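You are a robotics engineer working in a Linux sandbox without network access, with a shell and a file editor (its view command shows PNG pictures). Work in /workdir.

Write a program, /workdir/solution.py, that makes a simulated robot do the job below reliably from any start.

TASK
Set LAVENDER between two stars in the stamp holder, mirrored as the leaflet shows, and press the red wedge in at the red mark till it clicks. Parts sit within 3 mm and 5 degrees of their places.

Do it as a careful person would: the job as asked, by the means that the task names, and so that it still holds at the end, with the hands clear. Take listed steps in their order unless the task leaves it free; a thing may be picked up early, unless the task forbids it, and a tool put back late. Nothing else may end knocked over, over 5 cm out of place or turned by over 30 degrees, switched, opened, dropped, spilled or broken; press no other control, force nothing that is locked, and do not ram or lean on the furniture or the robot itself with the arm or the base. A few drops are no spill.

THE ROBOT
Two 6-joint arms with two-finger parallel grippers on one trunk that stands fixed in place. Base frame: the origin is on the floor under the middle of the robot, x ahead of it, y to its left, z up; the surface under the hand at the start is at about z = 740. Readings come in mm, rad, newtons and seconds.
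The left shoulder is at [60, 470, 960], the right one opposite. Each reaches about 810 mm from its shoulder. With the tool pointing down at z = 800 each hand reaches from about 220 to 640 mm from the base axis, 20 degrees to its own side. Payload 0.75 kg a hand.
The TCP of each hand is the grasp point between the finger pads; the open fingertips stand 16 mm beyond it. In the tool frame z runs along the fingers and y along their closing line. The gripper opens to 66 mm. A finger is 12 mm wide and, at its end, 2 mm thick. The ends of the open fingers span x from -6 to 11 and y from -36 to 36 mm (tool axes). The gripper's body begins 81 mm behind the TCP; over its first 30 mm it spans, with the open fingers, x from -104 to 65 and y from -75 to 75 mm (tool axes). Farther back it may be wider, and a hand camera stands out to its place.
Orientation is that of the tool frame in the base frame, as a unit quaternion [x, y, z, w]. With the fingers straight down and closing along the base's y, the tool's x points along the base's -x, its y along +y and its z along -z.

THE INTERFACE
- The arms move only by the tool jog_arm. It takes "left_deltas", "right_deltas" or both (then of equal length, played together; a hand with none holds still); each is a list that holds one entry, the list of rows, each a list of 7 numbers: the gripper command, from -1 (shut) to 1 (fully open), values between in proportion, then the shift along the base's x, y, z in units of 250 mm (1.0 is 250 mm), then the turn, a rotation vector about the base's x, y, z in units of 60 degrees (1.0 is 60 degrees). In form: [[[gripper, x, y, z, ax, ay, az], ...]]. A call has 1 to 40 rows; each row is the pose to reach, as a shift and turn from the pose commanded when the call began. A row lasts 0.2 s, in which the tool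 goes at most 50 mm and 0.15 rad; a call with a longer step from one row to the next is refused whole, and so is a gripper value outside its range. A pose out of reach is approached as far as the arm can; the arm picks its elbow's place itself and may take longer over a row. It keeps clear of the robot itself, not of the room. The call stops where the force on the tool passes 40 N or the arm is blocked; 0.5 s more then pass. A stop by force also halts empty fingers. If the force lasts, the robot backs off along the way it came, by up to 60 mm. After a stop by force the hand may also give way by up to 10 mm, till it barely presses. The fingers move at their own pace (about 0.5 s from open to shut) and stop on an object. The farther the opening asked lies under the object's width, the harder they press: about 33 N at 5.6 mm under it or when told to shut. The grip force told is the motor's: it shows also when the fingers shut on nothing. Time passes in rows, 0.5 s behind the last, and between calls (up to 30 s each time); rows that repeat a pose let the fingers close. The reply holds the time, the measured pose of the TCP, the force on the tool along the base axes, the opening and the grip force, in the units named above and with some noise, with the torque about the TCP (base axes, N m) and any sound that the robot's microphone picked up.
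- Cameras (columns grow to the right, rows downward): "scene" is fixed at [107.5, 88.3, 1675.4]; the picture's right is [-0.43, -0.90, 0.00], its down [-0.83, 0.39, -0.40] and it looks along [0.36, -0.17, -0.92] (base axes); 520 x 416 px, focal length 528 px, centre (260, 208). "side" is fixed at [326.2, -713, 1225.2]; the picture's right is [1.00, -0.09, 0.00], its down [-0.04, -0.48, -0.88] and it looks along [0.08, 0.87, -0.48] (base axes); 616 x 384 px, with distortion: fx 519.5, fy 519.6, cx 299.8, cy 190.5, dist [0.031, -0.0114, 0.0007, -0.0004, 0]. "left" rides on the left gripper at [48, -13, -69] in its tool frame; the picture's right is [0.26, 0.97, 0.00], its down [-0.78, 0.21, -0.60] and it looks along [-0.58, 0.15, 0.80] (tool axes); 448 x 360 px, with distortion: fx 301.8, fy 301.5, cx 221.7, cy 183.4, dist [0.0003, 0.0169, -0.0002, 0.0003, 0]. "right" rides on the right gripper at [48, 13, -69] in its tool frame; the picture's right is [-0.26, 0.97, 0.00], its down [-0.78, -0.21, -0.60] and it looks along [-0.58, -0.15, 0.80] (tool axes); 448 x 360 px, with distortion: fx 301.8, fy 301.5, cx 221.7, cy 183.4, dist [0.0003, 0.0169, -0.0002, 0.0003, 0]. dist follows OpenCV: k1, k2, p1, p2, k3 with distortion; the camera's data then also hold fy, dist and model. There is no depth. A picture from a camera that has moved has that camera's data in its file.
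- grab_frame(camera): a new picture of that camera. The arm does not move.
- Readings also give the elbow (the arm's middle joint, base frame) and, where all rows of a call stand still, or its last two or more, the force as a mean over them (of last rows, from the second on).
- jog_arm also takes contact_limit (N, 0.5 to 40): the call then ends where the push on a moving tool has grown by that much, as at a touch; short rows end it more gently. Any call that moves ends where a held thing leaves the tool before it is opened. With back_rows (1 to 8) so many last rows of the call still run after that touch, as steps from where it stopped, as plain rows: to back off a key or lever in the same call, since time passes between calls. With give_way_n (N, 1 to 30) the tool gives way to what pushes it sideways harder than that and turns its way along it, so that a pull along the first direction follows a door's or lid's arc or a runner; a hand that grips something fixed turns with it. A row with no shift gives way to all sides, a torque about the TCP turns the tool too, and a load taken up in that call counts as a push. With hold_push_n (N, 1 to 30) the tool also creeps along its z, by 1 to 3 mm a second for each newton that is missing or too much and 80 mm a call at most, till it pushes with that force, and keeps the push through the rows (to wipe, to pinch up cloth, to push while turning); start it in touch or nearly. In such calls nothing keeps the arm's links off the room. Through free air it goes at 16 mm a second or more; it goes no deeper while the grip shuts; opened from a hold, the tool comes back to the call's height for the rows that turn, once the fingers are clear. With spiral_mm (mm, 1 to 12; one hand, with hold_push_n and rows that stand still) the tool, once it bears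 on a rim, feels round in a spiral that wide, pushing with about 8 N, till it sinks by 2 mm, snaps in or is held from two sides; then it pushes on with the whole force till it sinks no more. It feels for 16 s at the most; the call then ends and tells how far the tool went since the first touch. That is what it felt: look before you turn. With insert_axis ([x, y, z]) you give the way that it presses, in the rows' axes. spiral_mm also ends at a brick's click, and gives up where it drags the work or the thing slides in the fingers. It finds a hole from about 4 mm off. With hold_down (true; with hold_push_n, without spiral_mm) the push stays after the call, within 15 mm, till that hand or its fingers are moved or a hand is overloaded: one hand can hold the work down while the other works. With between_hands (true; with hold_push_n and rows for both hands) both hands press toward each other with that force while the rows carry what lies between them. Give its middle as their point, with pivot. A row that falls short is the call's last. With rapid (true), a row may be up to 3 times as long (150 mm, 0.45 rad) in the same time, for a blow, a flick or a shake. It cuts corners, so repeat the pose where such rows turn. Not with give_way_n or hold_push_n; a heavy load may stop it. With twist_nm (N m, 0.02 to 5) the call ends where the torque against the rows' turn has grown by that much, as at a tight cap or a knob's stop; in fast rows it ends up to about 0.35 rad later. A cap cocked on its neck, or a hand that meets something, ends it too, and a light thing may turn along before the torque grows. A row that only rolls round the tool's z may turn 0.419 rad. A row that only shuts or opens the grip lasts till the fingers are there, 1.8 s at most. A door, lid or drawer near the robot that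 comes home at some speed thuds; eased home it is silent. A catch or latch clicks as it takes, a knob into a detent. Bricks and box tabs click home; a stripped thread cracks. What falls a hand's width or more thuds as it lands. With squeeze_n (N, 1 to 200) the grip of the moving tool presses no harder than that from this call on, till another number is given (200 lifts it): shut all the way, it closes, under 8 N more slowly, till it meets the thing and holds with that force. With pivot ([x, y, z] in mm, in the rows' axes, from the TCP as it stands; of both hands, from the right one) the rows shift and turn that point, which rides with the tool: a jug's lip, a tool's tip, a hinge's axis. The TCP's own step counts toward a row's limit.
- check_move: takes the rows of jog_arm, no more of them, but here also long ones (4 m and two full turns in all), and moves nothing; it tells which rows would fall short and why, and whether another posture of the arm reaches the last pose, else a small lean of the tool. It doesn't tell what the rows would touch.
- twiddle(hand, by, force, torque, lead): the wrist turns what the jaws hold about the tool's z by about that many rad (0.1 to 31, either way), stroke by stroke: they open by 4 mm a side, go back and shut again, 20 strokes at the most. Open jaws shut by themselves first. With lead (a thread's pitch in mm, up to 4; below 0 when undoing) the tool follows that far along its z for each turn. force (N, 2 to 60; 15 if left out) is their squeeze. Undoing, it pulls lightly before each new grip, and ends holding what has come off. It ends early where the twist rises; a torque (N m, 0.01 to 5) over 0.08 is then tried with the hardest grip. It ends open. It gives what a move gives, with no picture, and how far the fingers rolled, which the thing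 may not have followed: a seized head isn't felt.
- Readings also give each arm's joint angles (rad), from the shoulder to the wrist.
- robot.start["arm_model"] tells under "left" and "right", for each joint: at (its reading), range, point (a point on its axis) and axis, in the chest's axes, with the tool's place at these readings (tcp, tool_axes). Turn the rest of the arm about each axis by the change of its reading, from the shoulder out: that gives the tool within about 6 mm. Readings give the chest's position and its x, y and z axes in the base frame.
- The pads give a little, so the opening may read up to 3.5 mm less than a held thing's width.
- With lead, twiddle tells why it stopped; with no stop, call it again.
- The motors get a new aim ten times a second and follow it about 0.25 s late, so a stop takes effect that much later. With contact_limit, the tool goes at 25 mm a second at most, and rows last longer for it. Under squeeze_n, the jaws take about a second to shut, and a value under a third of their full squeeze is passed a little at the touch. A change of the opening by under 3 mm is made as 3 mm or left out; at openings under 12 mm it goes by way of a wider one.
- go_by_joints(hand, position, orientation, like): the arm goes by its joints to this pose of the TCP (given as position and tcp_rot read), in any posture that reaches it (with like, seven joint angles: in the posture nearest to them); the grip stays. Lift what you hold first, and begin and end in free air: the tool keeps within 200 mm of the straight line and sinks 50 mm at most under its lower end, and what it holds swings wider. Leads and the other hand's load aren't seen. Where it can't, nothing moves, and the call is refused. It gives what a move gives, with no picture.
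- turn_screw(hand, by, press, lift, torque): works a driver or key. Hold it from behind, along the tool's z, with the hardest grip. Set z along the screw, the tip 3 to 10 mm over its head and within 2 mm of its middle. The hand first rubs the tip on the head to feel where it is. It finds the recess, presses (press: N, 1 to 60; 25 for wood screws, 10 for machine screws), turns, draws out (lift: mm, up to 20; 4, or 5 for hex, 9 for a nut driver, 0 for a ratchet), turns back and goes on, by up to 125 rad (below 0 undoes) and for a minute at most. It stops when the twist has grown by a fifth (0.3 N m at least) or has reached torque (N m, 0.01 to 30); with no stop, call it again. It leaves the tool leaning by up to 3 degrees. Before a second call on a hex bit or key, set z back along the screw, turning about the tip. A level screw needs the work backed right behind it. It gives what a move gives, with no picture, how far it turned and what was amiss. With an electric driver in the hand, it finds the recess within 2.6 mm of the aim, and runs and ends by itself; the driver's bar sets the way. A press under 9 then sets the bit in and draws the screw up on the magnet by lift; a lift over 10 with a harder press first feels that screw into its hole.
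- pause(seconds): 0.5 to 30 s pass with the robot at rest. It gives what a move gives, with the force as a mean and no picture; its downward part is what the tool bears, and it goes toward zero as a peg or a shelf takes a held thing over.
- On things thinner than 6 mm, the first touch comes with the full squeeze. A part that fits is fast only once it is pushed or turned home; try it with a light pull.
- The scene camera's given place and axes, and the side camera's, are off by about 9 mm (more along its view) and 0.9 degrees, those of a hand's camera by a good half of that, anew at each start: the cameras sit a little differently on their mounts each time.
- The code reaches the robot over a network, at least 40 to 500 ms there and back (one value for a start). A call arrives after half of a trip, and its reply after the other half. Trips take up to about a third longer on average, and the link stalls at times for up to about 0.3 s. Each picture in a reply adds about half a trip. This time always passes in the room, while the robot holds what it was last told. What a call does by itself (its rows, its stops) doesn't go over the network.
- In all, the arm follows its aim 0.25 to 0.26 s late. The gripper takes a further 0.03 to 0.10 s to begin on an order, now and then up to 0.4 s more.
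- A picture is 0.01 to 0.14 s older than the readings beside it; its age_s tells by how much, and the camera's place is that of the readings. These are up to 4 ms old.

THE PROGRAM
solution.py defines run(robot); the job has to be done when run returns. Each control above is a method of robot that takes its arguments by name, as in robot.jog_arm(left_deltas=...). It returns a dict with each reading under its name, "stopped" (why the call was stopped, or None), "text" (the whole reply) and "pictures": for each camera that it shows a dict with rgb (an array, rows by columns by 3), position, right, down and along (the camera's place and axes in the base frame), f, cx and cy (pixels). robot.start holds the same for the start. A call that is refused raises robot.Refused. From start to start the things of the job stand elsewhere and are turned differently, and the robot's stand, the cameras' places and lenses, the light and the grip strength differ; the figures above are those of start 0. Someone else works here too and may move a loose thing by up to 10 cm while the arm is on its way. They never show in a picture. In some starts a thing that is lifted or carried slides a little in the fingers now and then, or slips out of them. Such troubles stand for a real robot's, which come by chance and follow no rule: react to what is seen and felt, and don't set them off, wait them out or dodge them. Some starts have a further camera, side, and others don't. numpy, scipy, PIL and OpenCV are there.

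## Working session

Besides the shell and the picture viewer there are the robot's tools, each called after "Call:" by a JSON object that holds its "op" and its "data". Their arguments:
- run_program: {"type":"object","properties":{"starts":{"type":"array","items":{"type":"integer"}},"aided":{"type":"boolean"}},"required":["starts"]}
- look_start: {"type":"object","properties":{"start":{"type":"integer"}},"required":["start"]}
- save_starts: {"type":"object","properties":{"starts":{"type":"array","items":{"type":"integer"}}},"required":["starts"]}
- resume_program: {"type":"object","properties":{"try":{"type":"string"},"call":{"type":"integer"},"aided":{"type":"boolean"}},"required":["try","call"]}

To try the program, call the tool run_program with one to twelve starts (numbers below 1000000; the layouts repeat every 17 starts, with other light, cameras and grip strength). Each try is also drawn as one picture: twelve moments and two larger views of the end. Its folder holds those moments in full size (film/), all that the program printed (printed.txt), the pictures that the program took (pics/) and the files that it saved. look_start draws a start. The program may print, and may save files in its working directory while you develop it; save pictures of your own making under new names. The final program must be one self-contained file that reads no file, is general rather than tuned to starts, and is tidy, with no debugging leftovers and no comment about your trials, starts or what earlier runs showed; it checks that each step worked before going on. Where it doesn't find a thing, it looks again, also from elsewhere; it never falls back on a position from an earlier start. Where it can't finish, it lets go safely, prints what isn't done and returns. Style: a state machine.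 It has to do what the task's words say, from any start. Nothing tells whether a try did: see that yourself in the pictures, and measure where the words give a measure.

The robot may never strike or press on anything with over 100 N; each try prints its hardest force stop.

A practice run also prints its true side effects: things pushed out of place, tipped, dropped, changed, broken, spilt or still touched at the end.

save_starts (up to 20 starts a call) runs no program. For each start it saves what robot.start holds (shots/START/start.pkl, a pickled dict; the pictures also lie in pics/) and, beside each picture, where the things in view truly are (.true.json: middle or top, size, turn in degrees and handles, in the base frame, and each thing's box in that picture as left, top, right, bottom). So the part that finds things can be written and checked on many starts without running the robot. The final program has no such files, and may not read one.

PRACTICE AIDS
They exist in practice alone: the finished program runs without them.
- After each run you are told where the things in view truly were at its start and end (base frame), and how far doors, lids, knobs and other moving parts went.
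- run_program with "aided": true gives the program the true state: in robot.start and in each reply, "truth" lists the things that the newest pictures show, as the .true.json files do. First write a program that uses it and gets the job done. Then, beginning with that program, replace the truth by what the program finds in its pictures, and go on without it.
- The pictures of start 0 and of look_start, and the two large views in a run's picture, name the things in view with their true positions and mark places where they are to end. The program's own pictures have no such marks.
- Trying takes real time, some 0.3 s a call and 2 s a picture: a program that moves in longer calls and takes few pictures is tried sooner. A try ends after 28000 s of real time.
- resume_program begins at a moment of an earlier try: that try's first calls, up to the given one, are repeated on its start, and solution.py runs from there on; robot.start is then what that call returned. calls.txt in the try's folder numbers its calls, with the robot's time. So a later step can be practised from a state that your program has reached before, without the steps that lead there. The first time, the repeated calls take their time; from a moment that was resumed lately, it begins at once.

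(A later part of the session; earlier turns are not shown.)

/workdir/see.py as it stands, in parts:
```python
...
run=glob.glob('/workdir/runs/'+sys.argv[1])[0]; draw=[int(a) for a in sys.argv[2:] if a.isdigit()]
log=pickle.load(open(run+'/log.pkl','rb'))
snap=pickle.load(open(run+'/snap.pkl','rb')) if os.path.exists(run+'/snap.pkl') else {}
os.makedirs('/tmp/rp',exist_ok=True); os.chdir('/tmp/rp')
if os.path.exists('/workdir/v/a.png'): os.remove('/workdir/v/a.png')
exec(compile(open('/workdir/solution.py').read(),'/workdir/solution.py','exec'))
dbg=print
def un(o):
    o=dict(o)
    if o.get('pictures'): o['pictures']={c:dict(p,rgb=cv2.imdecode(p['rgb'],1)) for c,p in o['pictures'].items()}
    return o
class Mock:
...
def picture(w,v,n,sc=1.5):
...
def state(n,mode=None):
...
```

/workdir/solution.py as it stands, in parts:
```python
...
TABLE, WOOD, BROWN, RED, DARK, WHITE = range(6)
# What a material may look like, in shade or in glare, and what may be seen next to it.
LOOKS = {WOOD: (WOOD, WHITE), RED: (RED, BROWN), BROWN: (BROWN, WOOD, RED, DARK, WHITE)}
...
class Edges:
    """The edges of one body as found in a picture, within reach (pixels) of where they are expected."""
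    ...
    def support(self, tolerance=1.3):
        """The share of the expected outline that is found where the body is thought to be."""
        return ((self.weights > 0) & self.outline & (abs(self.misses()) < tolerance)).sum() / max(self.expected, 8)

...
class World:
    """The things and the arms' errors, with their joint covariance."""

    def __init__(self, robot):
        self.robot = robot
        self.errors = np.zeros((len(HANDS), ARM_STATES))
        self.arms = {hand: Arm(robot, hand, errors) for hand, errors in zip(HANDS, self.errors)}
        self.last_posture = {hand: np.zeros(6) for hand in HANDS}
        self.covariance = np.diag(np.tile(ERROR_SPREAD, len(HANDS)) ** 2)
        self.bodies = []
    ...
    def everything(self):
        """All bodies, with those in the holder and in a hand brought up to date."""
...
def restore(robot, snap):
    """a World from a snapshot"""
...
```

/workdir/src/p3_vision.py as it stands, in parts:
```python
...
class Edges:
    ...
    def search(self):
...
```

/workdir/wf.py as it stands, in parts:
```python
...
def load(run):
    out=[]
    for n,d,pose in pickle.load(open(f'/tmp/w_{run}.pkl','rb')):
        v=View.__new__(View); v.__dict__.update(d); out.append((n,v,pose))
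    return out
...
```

View /workdir/v/a.png

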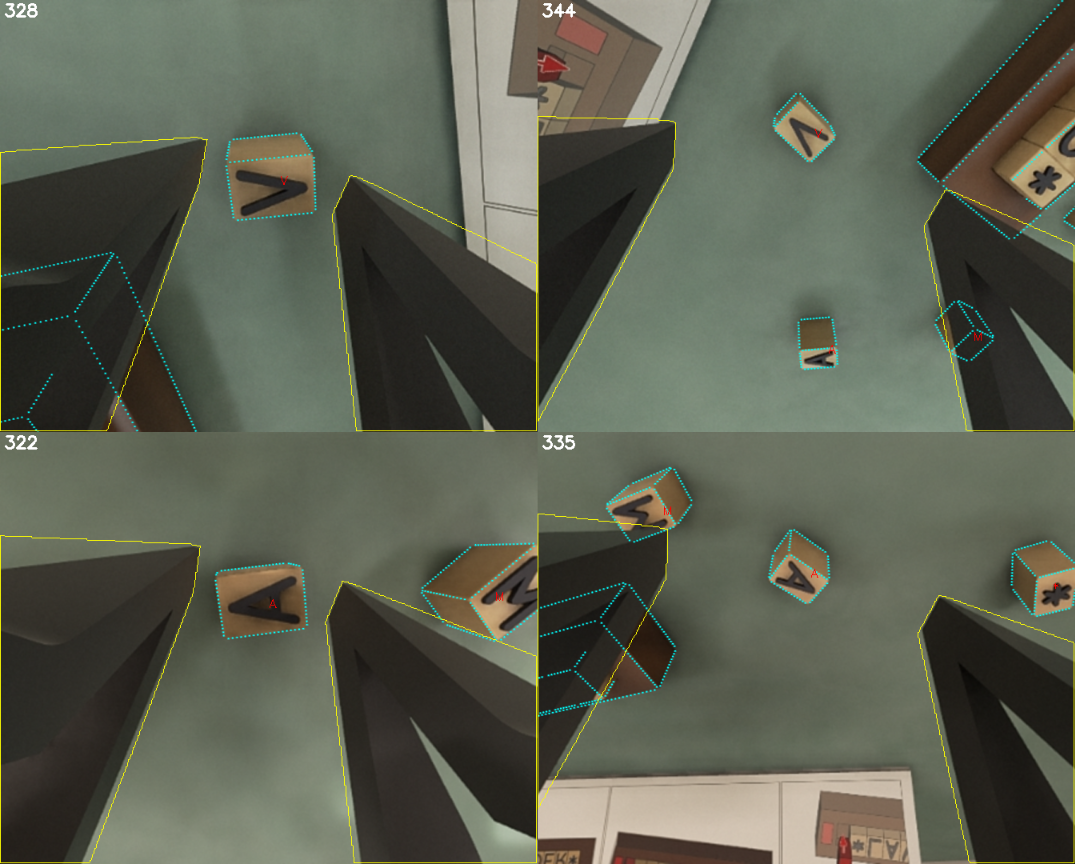

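```bash
cd /workdir && cat > s2.py <<'E'
import glob,re,numpy as np,collections
np.set_printoptions(precision=1,suppress=True,linewidth=200)
H=collections.Counter(); Z=[]; STAR=[]
for d in sorted(glob.glob('runs/02[1-9]_*')):
    L=open(d+'/dev.txt').read().split('\n'); st=None; k=0; star=None
    for i,l in enumerate(L):
        if l.startswith('STATE'): st=l.split()[1]; k=0
        if st=='INSERT' and l.startswith('  look') and k<2:
            m=re.search(r' H([\d.]+)',l); H[m and m.group(1)]+=1
            if not m or float(m.group(1))<.75: print(d,l[:100])
        if st=='INSERT' and l.startswith('    bottom'):
            k+=1; v=[float(x) for x in re.search(r'\[(.*?)\]',l).group(1).split()]
            if k==2: Z.append((v[2],d[5:],v[0]))
            if k==2 and v[0]>80 and star is not None:
                j=i
                while not L[j].startswith('STATE'): j+=1
                STAR.append((star,'X' if any('not in' in x for x in L[i:j]) else '', d[5:]))
        m=re.match(r'   row \* ([\d.]+) at ([\d.]+)',l)
        if m: star=float(m.group(2))
print(sorted(H.items(),key=str))
Z.sort(); print(np.percentile([z[0] for z in Z],[0,1,5,50,95,99]),Z[-8:])
print([(a,b) for a,b,c in sorted(STAR)])
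E
python s2.py; cat > hc.py <<'E'
import sys
sys.argv=['x','023_start1007']
exec(open('/workdir/see.py').read().split("def state(")[0])
exec("def state("+open('/workdir/see.py').read().split("def state(")[1].split("\nif ")[0].split("\nims")[0])
E
sed -n 38,70p see.py
```

```text
runs/021_start113   look 209 left corr [-0.4 -0.5  0.3] [0.4 0.  0.3] sup H0.4 V1.0 P1.0 A1.0 n 11
runs/021_start113   look 344 left corr [-0.   0.5 -0.4] [-0.2 -0.3  0.1] sup H0.6 W1.0 V0.9 P0.9 A1.0 n 9
runs/021_start113   look 347 left corr [0.1 0.5 0.1] [-0.1  0.   0.1] sup H0.7 W1.0 V0.9 P1.0 n 9
runs/022_start118   look 157 left corr [ 1.   1.9 -0.8] [-0.3  0.2 -0.1] sup H0.6 N0.9 *1.0 V1.0 A1.0 n 12
runs/022_start130   look 307 left corr [ 0.3 -0.   0.2] [-0.5 -0.2 -0.2] sup H0.5 A1.0 V0.9 n 9
runs/022_start130   look 310 left corr [0.4 0.6 0.1] [-0.2  0.1  0. ] sup H0.6 V0.8 n 9
runs/023_start1007   look 536 right corr [ 0.8 -0.   0.6] [-0.1 -0.  -0.3] sup H0.6 P0.9 n 4
runs/023_start1007   look 539 right corr [-0.3 -0.1  0. ] [-0.   0.1  0. ] sup H0.6 P1.0 n 4
runs/023_start1014   look 205 left corr [-0.5 -0.7  0.5] [0.2 0.1 0.1] sup H0.6 V0.8 P1.0 A1.0 n 11
runs/023_start1014   look 208 left corr [ 0.  -0.2  0. ] [-0.  0.  0.] sup H0.7 V1.0 P1.0 A1.0 n 11
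[('0.4', 1), ('0.5', 1), ('0.6', 6), ('0.7', 2), ('0.8', 25), ('0.9', 115), ('1.0', 666)]
[1.6 2.6 3.5 6.3 8.2 9.4] [(8.9, '023_start1012', 42.3), (8.9, '023_start1012', 75.0), (9.0, '023_start1010', 43.5), (9.4, '022_start121', 43.6), (9.8, '023_start1005', 9.9), (9.9, '022_start122', -37.2), (15.0, '023_start1007', 82.9), (15.8, '023_start1007', 82.5)]
[(64.0, ''), (64.0, 'X'), (64.8, ''), (65.0, ''), (65.2, ''), (65.2, ''), (65.2, ''), (65.2, ''), (65.2, ''), (65.2, ''), (65.2, ''), (65.2, ''), (65.2, ''), (65.2, ''), (65.2, ''), (65.5, ''), (65.5, ''), (65.5, ''), (65.5, ''), (65.5, ''), (65.5, ''), (65.5, ''), (65.5, ''), (65.8, ''), (65.8, ''), (65.8, ''), (65.8, ''), (66.0, ''), (66.0, ''), (66.0, ''), (66.0, 'X'), (66.0, 'X'), (66.2, ''), (66.2, ''), (66.2, ''), (66.5, ''), (66.5, ''), (66.5, 'X'), (66.5, 'X'), (66.8, ''), (67.0, ''), (70.2, ''), (73.0, 'X'), (73.0, 'X')]
    return cv2.resize(im,(672,540))
def state(n,mode=None):
    cam=log[n][1]['camera']; r=Mock(n)
    if n not in snap or 'raw' in sys.argv: return None,View(r.grab_frame()['pictures'][cam])
    redo='redo' in sys.argv or mode=='redo'
    w=restore(r,copy.deepcopy(snap[n][0 if redo or 'before' in sys.argv or mode=='before' else 1]))
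    if redo: v=w.scan() if cam=='scene' else w.look(w.arms[cam])
    elif cam=='scene':
        v=View(r.grab_frame()['pictures'][cam])
        if snap[n][2] is not None: v.pose=snap[n][2]
    else: v=w.arms[cam].picture()
    return w,v
if draw:
    ims=[]
    for n in draw:
        w,v=state(n)
        if os.environ.get('X'): exec(open('/workdir/'+os.environ['X']).read())
        ims.append(picture(w,v,n))
    c=3 if len(ims)>4 or len(ims)==3 else 2 if len(ims)>1 else 1
    while len(ims)%c: ims.append(ims[0]*0)
    out=np.vstack([np.hstack(ims[i:i+c]) for i in range(0,len(ims),c)])
    if c==3: out=cv2.resize(out,None,fx=0.75,fy=0.75,interpolation=cv2.INTER_AREA)
    cv2.imwrite('/workdir/v/a.png',out)
```

```bash
cd /workdir && cat > hc.py <<'E'
"""holder jumps between looks that aren't explained by doubt"""
import sys,pickle,glob,numpy as np,os,cv2,copy
os.makedirs('/tmp/rp',exist_ok=True); os.chdir('/tmp/rp')
exec(compile(open('/workdir/solution.py').read(),'/workdir/solution.py','exec'))
from multiprocessing import Pool
src=open('/workdir/see.py').read()
exec(src[src.index('def un('):src.index('PAL=')])
def one(run):
    global log
    log=pickle.load(open(run+'/log.pkl','rb')); snap=pickle.load(open(run+'/snap.pkl','rb')); out=[]
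    for n,(a,b,pose) in snap.items():
        cam=log[n][1]['camera']
        if cam=='scene': continue
        ia=[k for k,x in enumerate(a['bodies']) if x['material']==2]; ib=[k for k,x in enumerate(b['bodies']) if x['material']==2]
        if not ia or not ib: continue
        sa,sb=np.sqrt(a['covariance'][44+3*ia[0],44+3*ia[0]]+a['covariance'][45+3*ia[0],45+3*ia[0]]),np.sqrt(b['covariance'][44+3*ib[0],44+3*ib[0]]+b['covariance'][45+3*ib[0],45+3*ib[0]])
        j=norm(a['bodies'][ia[0]]['pose'][:2,3]-b['bodies'][ib[0]]['pose'][:2,3])
        if sb>sa+.2 or j>2.5*sa:
            w=restore(Mock(n),copy.deepcopy(b)); v=w.arms[cam].picture()
            e=Edges(v,w.holder,w.everything(),2)
            out.append(f"{run[14:]} {n} jump {j:.1f} sd {sa:.1f}->{sb:.1f} pts {len(e.points)} exp {e.expected} sup {e.support():.2f}")
    return out
for o in Pool(4).map(one,sorted(glob.glob('/workdir/runs/02[1-9]_*'))):
    for l in o: print(l)
E
nproc; time python hc.py
```

```text
2
021_start104 36 jump 0.9 sd 1.7->5.3 pts 122 exp 80 sup 0.66
021_start104 50 jump 1.8 sd 1.6->3.7 pts 25 exp 15 sup 0.93
021_start104 196 jump 0.4 sd 1.3->10.1 pts 85 exp 18 sup 0.28
021_start104 199 jump 1.2 sd 10.1->13.3 pts 43 exp 17 sup 0.35
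021_start105 390 jump 2.1 sd 1.4->5.2 pts 19 exp 18 sup 0.94
021_start105 631 jump 4.0 sd 1.2->1.9 pts 129 exp 85 sup 0.92
021_start105 643 jump 4.2 sd 1.6->1.3 pts 129 exp 129 sup 0.95
021_start106 325 jump 1.5 sd 1.2->5.2 pts 103 exp 53 sup 0.87
021_start107 165 jump 3.0 sd 1.4->3.1 pts 30 exp 23 sup 1.00
021_start108 219 jump 1.9 sd 1.4->5.2 pts 15 exp 15 sup 1.00
021_start109 467 jump 1.9 sd 1.2->1.6 pts 40 exp 23 sup 0.52
021_start109 470 jump 0.7 sd 1.6->5.2 pts 17 exp 16 sup 0.62
021_start110 263 jump 1.5 sd 1.5->5.2 pts 87 exp 55 sup 1.00
021_start112 456 jump 1.3 sd 1.3->5.2 pts 65 exp 33 sup 1.00
021_start113 215 jump 0.7 sd 1.3->5.2 pts 87 exp 43 sup 0.70
021_start113 227 jump 1.6 sd 1.3->1.5 pts 143 exp 73 sup 0.93
021_start113 267 jump 3.1 sd 1.3->1.7 pts 70 exp 36 sup 0.97
021_start113 308 jump 1.8 sd 1.2->5.2 pts 39 exp 39 sup 1.00
021_start113 365 jump 0.9 sd 1.2->5.1 pts 74 exp 34 sup 0.79
021_start113 393 jump 0.3 sd 1.3->5.2 pts 83 exp 43 sup 0.95
022_start115 273 jump 1.0 sd 1.4->5.2 pts 165 exp 119 sup 0.71
022_start116 372 jump 2.1 sd 1.4->5.2 pts 31 exp 27 sup 1.00
022_start117 372 jump 1.0 sd 1.4->5.2 pts 83 exp 52 sup 0.96
022_start121 197 jump 1.2 sd 1.3->10.1 pts 75 exp 14 sup 0.00
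022_start121 279 jump 0.5 sd 1.3->5.2 pts 23 exp 19 sup 0.63
022_start123 113 jump 4.2 sd 1.4->1.6 pts 180 exp 114 sup 1.00
022_start123 125 jump 4.3 sd 1.6->1.5 pts 124 exp 78 sup 0.97
022_start125 377 jump 3.3 sd 1.3->1.5 pts 135 exp 56 sup 0.77
022_start130 113 jump 2.0 sd 1.4->5.2 pts 54 exp 43 sup 1.00
022_start130 165 jump 1.7 sd 1.3->5.2 pts 49 exp 41 sup 1.00
022_start130 231 jump 2.7 sd 1.3->2.0 pts 48 exp 23 sup 1.00
022_start130 272 jump 1.6 sd 1.3->5.2 pts 44 exp 42 sup 1.00
022_start130 328 jump 1.0 sd 1.2->5.1 pts 88 exp 48 sup 0.88
022_start130 358 jump 1.7 sd 1.2->5.2 pts 97 exp 29 sup 0.86
023_start1003 217 jump 0.0 sd 1.4->12.3 pts 23 exp 23 sup 0.00
023_start1005 44 jump 0.3 sd 1.6->5.2 pts 124 exp 80 sup 0.64
023_start1005 110 jump 1.3 sd 1.5->2.0 pts 35 exp 35 sup 0.80
023_start1006 54 jump 0.0 sd 1.5->12.3 pts 68 exp 63 sup 0.00
023_start1006 432 jump 1.9 sd 1.3->5.2 pts 67 exp 49 sup 1.00
023_start1007 523 jump 7.0 sd 1.1->2.9 pts 20 exp 20 sup 1.00
023_start1008 436 jump 2.8 sd 1.2->1.5 pts 43 exp 43 sup 0.98
023_start1008 521 jump 1.0 sd 1.1->6.2 pts 3 exp 3 sup 0.38
023_start1009 399 jump 2.5 sd 1.3->1.9 pts 29 exp 25 sup 0.96
023_start1010 227 jump 2.0 sd 1.3->5.2 pts 47 exp 41 sup 1.00
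023_start1010 519 jump 1.1 sd 1.1->5.1 pts 110 exp 70 sup 0.97
023_start1010 559 jump 2.1 sd 1.0->5.1 pts 30 exp 29 sup 0.93
023_start1011 57 jump 2.2 sd 1.5->1.8 pts 70 exp 37 sup 1.00
023_start1011 128 jump 2.0 sd 1.5->5.3 pts 15 exp 15 sup 0.93
023_start1011 260 jump 0.9 sd 1.5->5.2 pts 64 exp 35 sup 1.00
023_start1012 489 jump 4.7 sd 3.1->5.5 pts 89 exp 60 sup 0.75
023_start1013 35 jump 12.4 sd 1.7->2.5 pts 346 exp 199 sup 0.92
023_start1013 44 jump 8.4 sd 2.3->1.7 pts 177 exp 113 sup 1.01
023_start1013 468 jump 1.7 sd 1.2->5.2 pts 67 exp 34 sup 1.00
023_start1014 234 jump 2.9 sd 1.4->1.6 pts 73 exp 36 sup 0.56
023_start1014 275 jump 1.9 sd 1.3->5.2 pts 68 exp 54 sup 1.00
023_start1014 330 jump 0.6 sd 1.2->5.1 pts 94 exp 59 sup 0.76
023_start1014 362 jump 0.2 sd 1.3->5.2 pts 95 exp 40 sup 0.90
023_start1014 414 jump 0.8 sd 1.2->1.4 pts 49 exp 37 sup 0.68
real	0m2.620s
user	0m3.282s
sys	0m1.140s
```

```bash
cd /workdir && f(){ awk -v a=$2 -v b=$3 '/^STATE/{n=$3} n>=a && n<=b' runs/023_start$1/dev.txt | cut -c1-200; }; f 1012 440 500 | grep -v "^   row [REDNV]"; grep -n "look 3[0-9] \|look 4[0-9] " runs/023_start1013/dev.txt
```

```text
STATE CARRY 442
STATE INSERT 442
   held first [1.76 0.88] best [1.76 0.88 0.32]
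  look 445 left corr [ 0.1 -1.   0.9] [-0.3  0.   0. ] sup H1.0 W1.0 n 5
    bottom [74.1  3.3 30.6] turn [11.8 -1.3 -0.1] F [1.7, -2.9, 1.5]
   held first [1.82 0.95] best [1.82 0.95 0.32]
  look 448 left corr [-0.2 -0.2 -0.3] [ 0.  -0.1 -0.1] sup H1.0 W1.0 n 5
    bottom [75.   4.3  8.9] turn [12.1 -0.3  0.3] F [-2.5, 2.6, 1.5]
   again bottom [73.8  3.3  7.1] turn [12.  -0.4  0.1] F [9.4, -8.2, -2.0]
   wall bottom [70.2  0.1 -1.3] turn [12.4 -0.2  0.5] F [9.1, -7.4, -3.2]
   in 8.7 bottom [71.5 -0.4 -8.5] turn [-0.2  0.   0.2] F [-10.3, 7.7, 1.9]
   slid bottom [64.  -0.1 -7.1] turn [ 0.  -0.1 -0.1] F [10.5, -9.5, -3.7]
   eased bottom [64.2 -0.6 -7.5] turn [ 0.  -0.2 -0.1] F [-7.2, 6.5, 2.1]
  look 458 left corr [ 0.4 -0.2 -0.3] [-0.  -0.   0.1] sup H1.0 W1.0 n 5
   holder moved [-0.5  -0.26  0.    0.    0.   -0.32]
   row L 0.97 at 49.5 0.0
   row * 0.42 at 59.0 -1.25
STATE CHOOSE 459
STATE INSPECT 459
  look 462 left corr [-0.7  0.   0.8] [ 0.2  0.2 -0.1] sup H1.0 n 5
   row * 0.98 at -79.0 0.25
   row A 0.97 at 33.5 -0.5
   row L 0.97 at 49.8 -0.25
   row * 0.31 at 58.0 -4.25
  look 465 left corr [ 0.6  0.6 -1.3] [ 0.  -0.1 -0.1] sup H1.0 T1.0 W1.0 n 5
   row * 0.14 at 58.0 -0.25
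  look 468 left corr [-1.1 -1.1  0.8] [ 0.1  0.3 -0.2] sup H0.9 P1.0 n 5
   row * 0.49 at 62.8 5.25
  look 471 left corr [-0.6  1.6  1.5] [ 0.2 -0.1  0.3] sup H0.9 W1.0 n 5
   row * 0.35 at 58.0 7.0
  look 474 left corr [ 2.3 -0.4 -2.3] [-0.3 -0.2 -0.2] sup H1.0 T1.0 W1.0 n 5
   row * 0.13 at 58.0 0.0
   inspected 9 views 5 strays [array([75., -0., 27.]), array([74., -6., 27.]), array([75., -1., 27.])]
STATE FISH 475
  look 477 left corr [-1.4  0.2  1.5] [0.1 0.2 0.1] sup H1.0 W1.0 n 5
   grab right [74.02  0.56 22.  ] [ 0.05  0.5  -0.87] [ 0.99 -0.1   0.  ]
  look 483 right corr [1.  1.7 0.8] [-0.4  0.2 -0.3] sup H0.9 W1.0 P1.0 n 5
  look 489 right corr [ 0.1 -0.1 -0. ] [ 0. -0.  0.] sup H1.0 W0.8 n 5
STATE CARRY 490
STATE SET_DOWN 490
  look 492 right corr [-1.1 -1.2 -0.3] [ 0.2 -0.1  0.1] sup  n 5
   set down miss [-0.29  2.57  5.89  0.58  0.23  0.13]
  look 498 right corr [-0.  0. -0.] [ 0. -0.  0.] sup ?0.9 n 6
STATE CHOOSE 499
STATE INSPECT 499
  look 504 left corr [ 0.3 -0.2  0.6] [-0.1  0.   0.1] sup H1.0 n 6
   row * 0.98 at -78.8 0.25
   row A 0.95 at 34.2 -0.25
   row L 0.97 at 50.5 -0.25
   inspected 9 views 1 strays []
8:  look 31 right corr [ 6.8  0.9 -0.7] [ 0.6 -0.1 -0.2] sup N1.0 E1.0 T1.0 L0.8 R0.9 n 15
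9:  look 35 right corr [-5.  -3.5 -3.7] [-0.6  1.1 -0. ] sup H0.9 M0.1 W1.0 n 15
11:  look 38 right corr [ 1.5  1.3 -0.4] [-0.3 -0.2 -0.1] sup N0.9 E0.9 R1.0 n 15
12:  look 44 left corr [-1.1 -0.2  2.6] [ 0.5 -0.9 -0.5] sup H1.0 N0.8 W1.0 E0.9 A1.0 n 15
13:  look 47 left corr [-0.1 -0.5 -0.2] [-0.1  0.5  0.1] sup H1.0 W1.0 A1.0 T0.9 L1.0 E1.0 n 15
```

```bash
cd /workdir && python see.py 023_start1012 448 458 462 468 477 498 | tail -3; cp v/a.png v/b.png; python see.py 023_start1013 19 35 44 | tail -3;  python - <<'E'
import cv2,numpy as np
a,b=cv2.imread('/workdir/v/b.png'),cv2.imread('/workdir/v/a.png')
cv2.imwrite('/workdir/v/a.png',np.vstack([a,b]))
E
head -12 runs/023_start1013/dev.txt | cut -c1-250
```

```text
STATE PREPARE 1
  scan 6 n 0 -> 15
STATE SURVEY 7
  look 12 left corr [11.5 -5.  -0.6] [ 0.9 -2.1  2.6] sup H0.9 *0.9 M1.0 P1.0 D1.0 n 15
  look 15 left corr [-0.4 -2.2 -1.3] [0.8 0.8 0.1] sup H1.0 *1.0 M0.8 P0.8 D1.0 n 15
  look 18 left corr [ 6.2  0.5 -3.9] [0.1 1.  0.3] sup H0.9 P1.0 ?1.0 n 15
  look 27 right corr [ 11.1 -12.1   6.8] [0.6 0.6 1.3] sup H1.0 E1.0 T1.0 L0.9 n 15
  look 31 right corr [ 6.8  0.9 -0.7] [ 0.6 -0.1 -0.2] sup N1.0 E1.0 T1.0 L0.8 R0.9 n 15
  look 35 right corr [-5.  -3.5 -3.7] [-0.6  1.1 -0. ] sup H0.9 M0.1 W1.0 n 15
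STATE CHOOSE 36
  look 38 right corr [ 1.5  1.3 -0.4] [-0.3 -0.2 -0.1] sup N0.9 E0.9 R1.0 n 15
  look 44 left corr [-1.1 -0.2  2.6] [ 0.5 -0.9 -0.5] sup H1.0 N0.8 W1.0 E0.9 A1.0 n 15Traceback (most recent call last):
  File "/workdir/see.py", line 53, in <module>
    w,v=state(n)
        ~~~~~^^^
  File "/workdir/see.py", line 40, in state
    cam=log[n][1]['camera']; r=Mock(n)
        ~~~~~~~~~^^^^^^^^^^
KeyError: 'camera'
[ WARN:0@0.032] global loadsave.cpp:275 findDecoder imread_('/workdir/v/a.png'): can't open/read file: check file path/integrity
Traceback (most recent call last):
  File "<stdin>", line 3, in <module>
ValueError: all the input arrays must have same number of dimensions, but the array at index 0 has 3 dimension(s) and the array at index 1 has 2 dimension(s)
```

View /workdir/v/a.png

```text
The path /workdir/v/a.png does not exist. Please provide a valid path.
```

```bash
cd /workdir && python see.py 023_start1013 27 35 44 | tail -3;  python - <<'E'
import cv2,numpy as np
a,b=cv2.imread('/workdir/v/b.png'),cv2.imread('/workdir/v/a.png')
cv2.imwrite('/workdir/v/a.png',np.vstack([a,b]))
E
```

```text
(no output)
```

View /workdir/v/a.png

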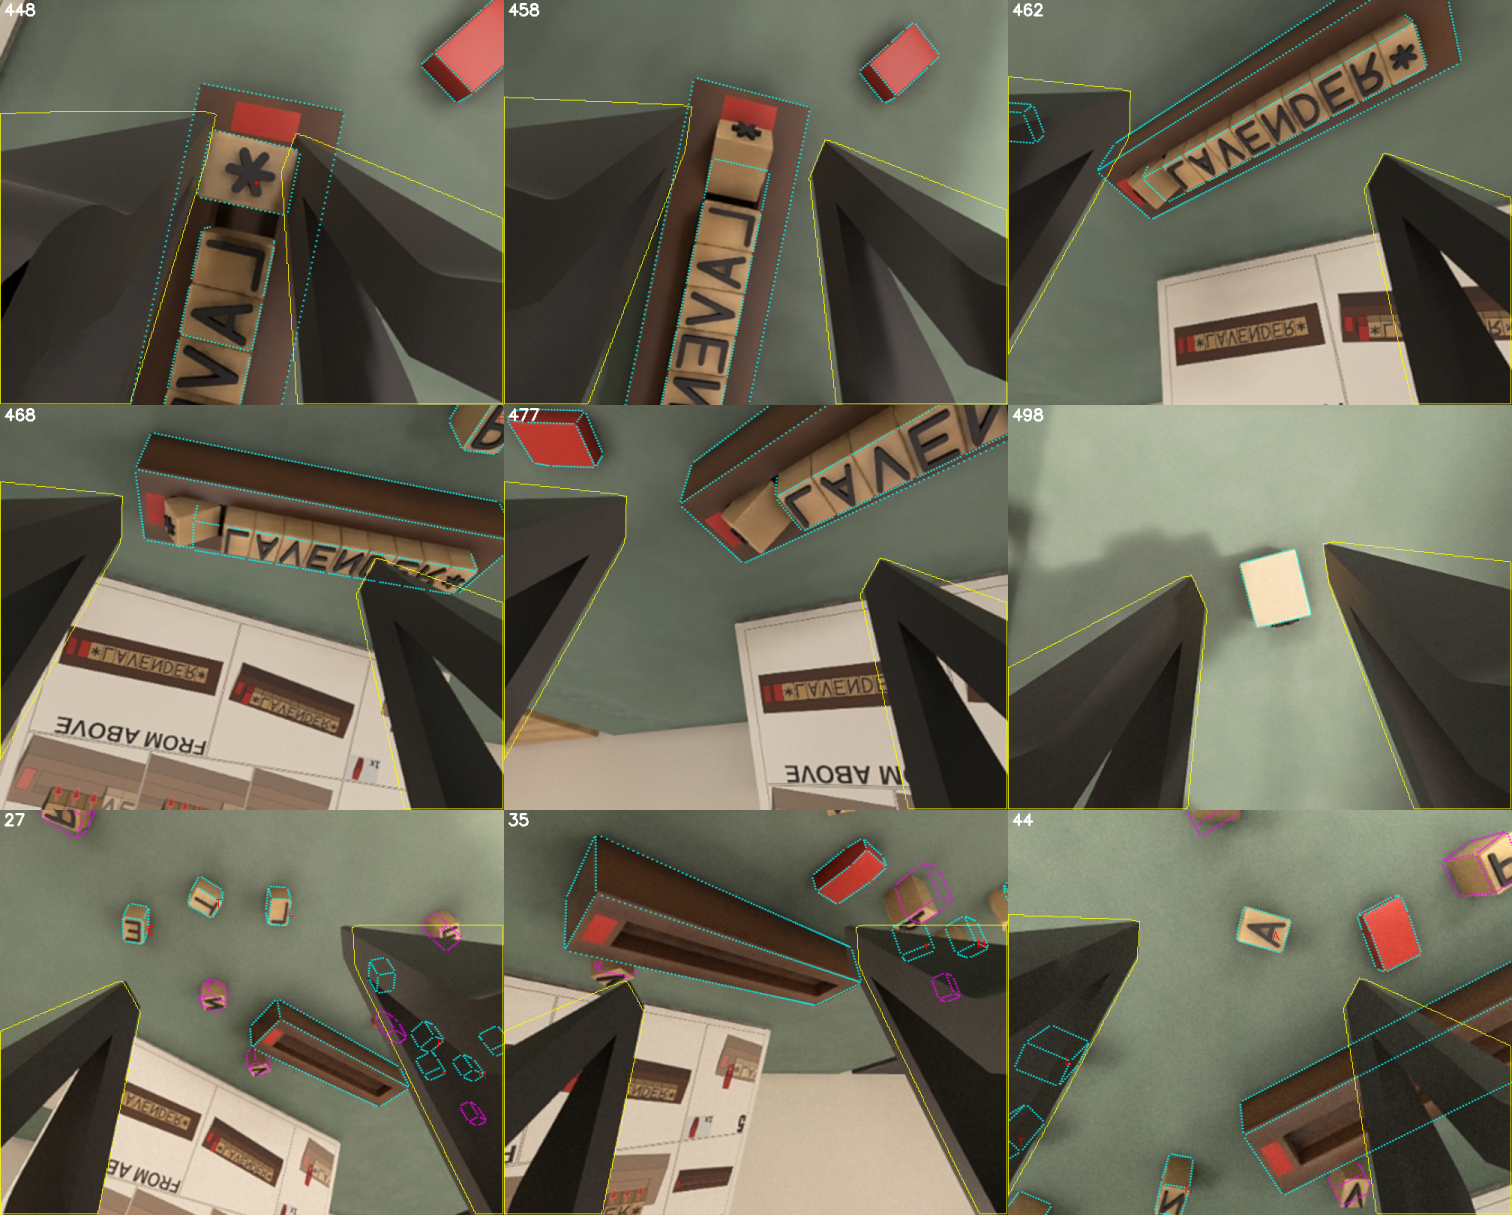

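```bash
cd /workdir && cat ed.py && python - <<'E'
import glob,re,numpy as np
np.set_printoptions(precision=1,suppress=True,linewidth=200)
R=[]
for d in sorted(glob.glob('runs/02[1-9]_*')):
    L=open(d+'/dev.txt').read().split('\n')
    for i,l in enumerate(L):
        if l.startswith('   slid'):
            g=lambda l:[float(x) for x in re.search(r'\[(.*?)\]',l).group(1).split()]
            a,b=g(l),g(L[i+1]); rows=[x for x in L[i+2:i+8] if x.startswith('   row')]
            if not rows: continue
            m=re.match(r'   row (.) ([\d.-]+) at ([\d.-]+)',rows[-1])
            R.append((b[0]-a[0],b[2],float(m.group(2)),float(m.group(3))-b[0]))
            if float(m.group(2))<.75: print(d,a,b,rows[-1])
R=np.array(R); print(len(R)); print(np.percentile(R,[0,1,5,25,50,75,95,100],axis=0))
print('shallow',R[R[:,1]>-8.5])
E
```

```text
def sub(f,a,b):
    f='/workdir/src/'+f; s=open(f).read(); assert s.count(a)==1,(f,a,s.count(a)); open(f,'w').write(s.replace(a,b))
def cut(f,a,b,new):
    f='/workdir/src/'+f; s=open(f).read(); assert s.count(a)==1,(f,a,s.count(a)); i=s.index(a); j=s.index(b,i+len(a)); open(f,'w').write(s[:i]+new+s[j:])
runs/023_start1012 [64.0, -0.1, -7.1] [64.2, -0.6, -7.5]    row * 0.42 at 59.0 -1.25
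361
[[ -1.4 -13.4   0.4  -5.2]
 [ -0.9 -13.2   0.9  -1.4]
 [ -0.4 -12.8   0.9  -0.9]
 [  0.  -12.1   1.   -0.1]
 [  0.3 -11.6   1.    0.4]
 [  0.7 -11.1   1.    0.8]
 [  1.6 -10.1   1.    1.5]
 [  3.9  -7.5   1.    2.3]]
shallow [[ 0.5 -8.4  1.  -0.1]
 [ 0.1 -8.2  1.   0.4]
 [ 0.2 -7.5  0.4 -5.2]]
```

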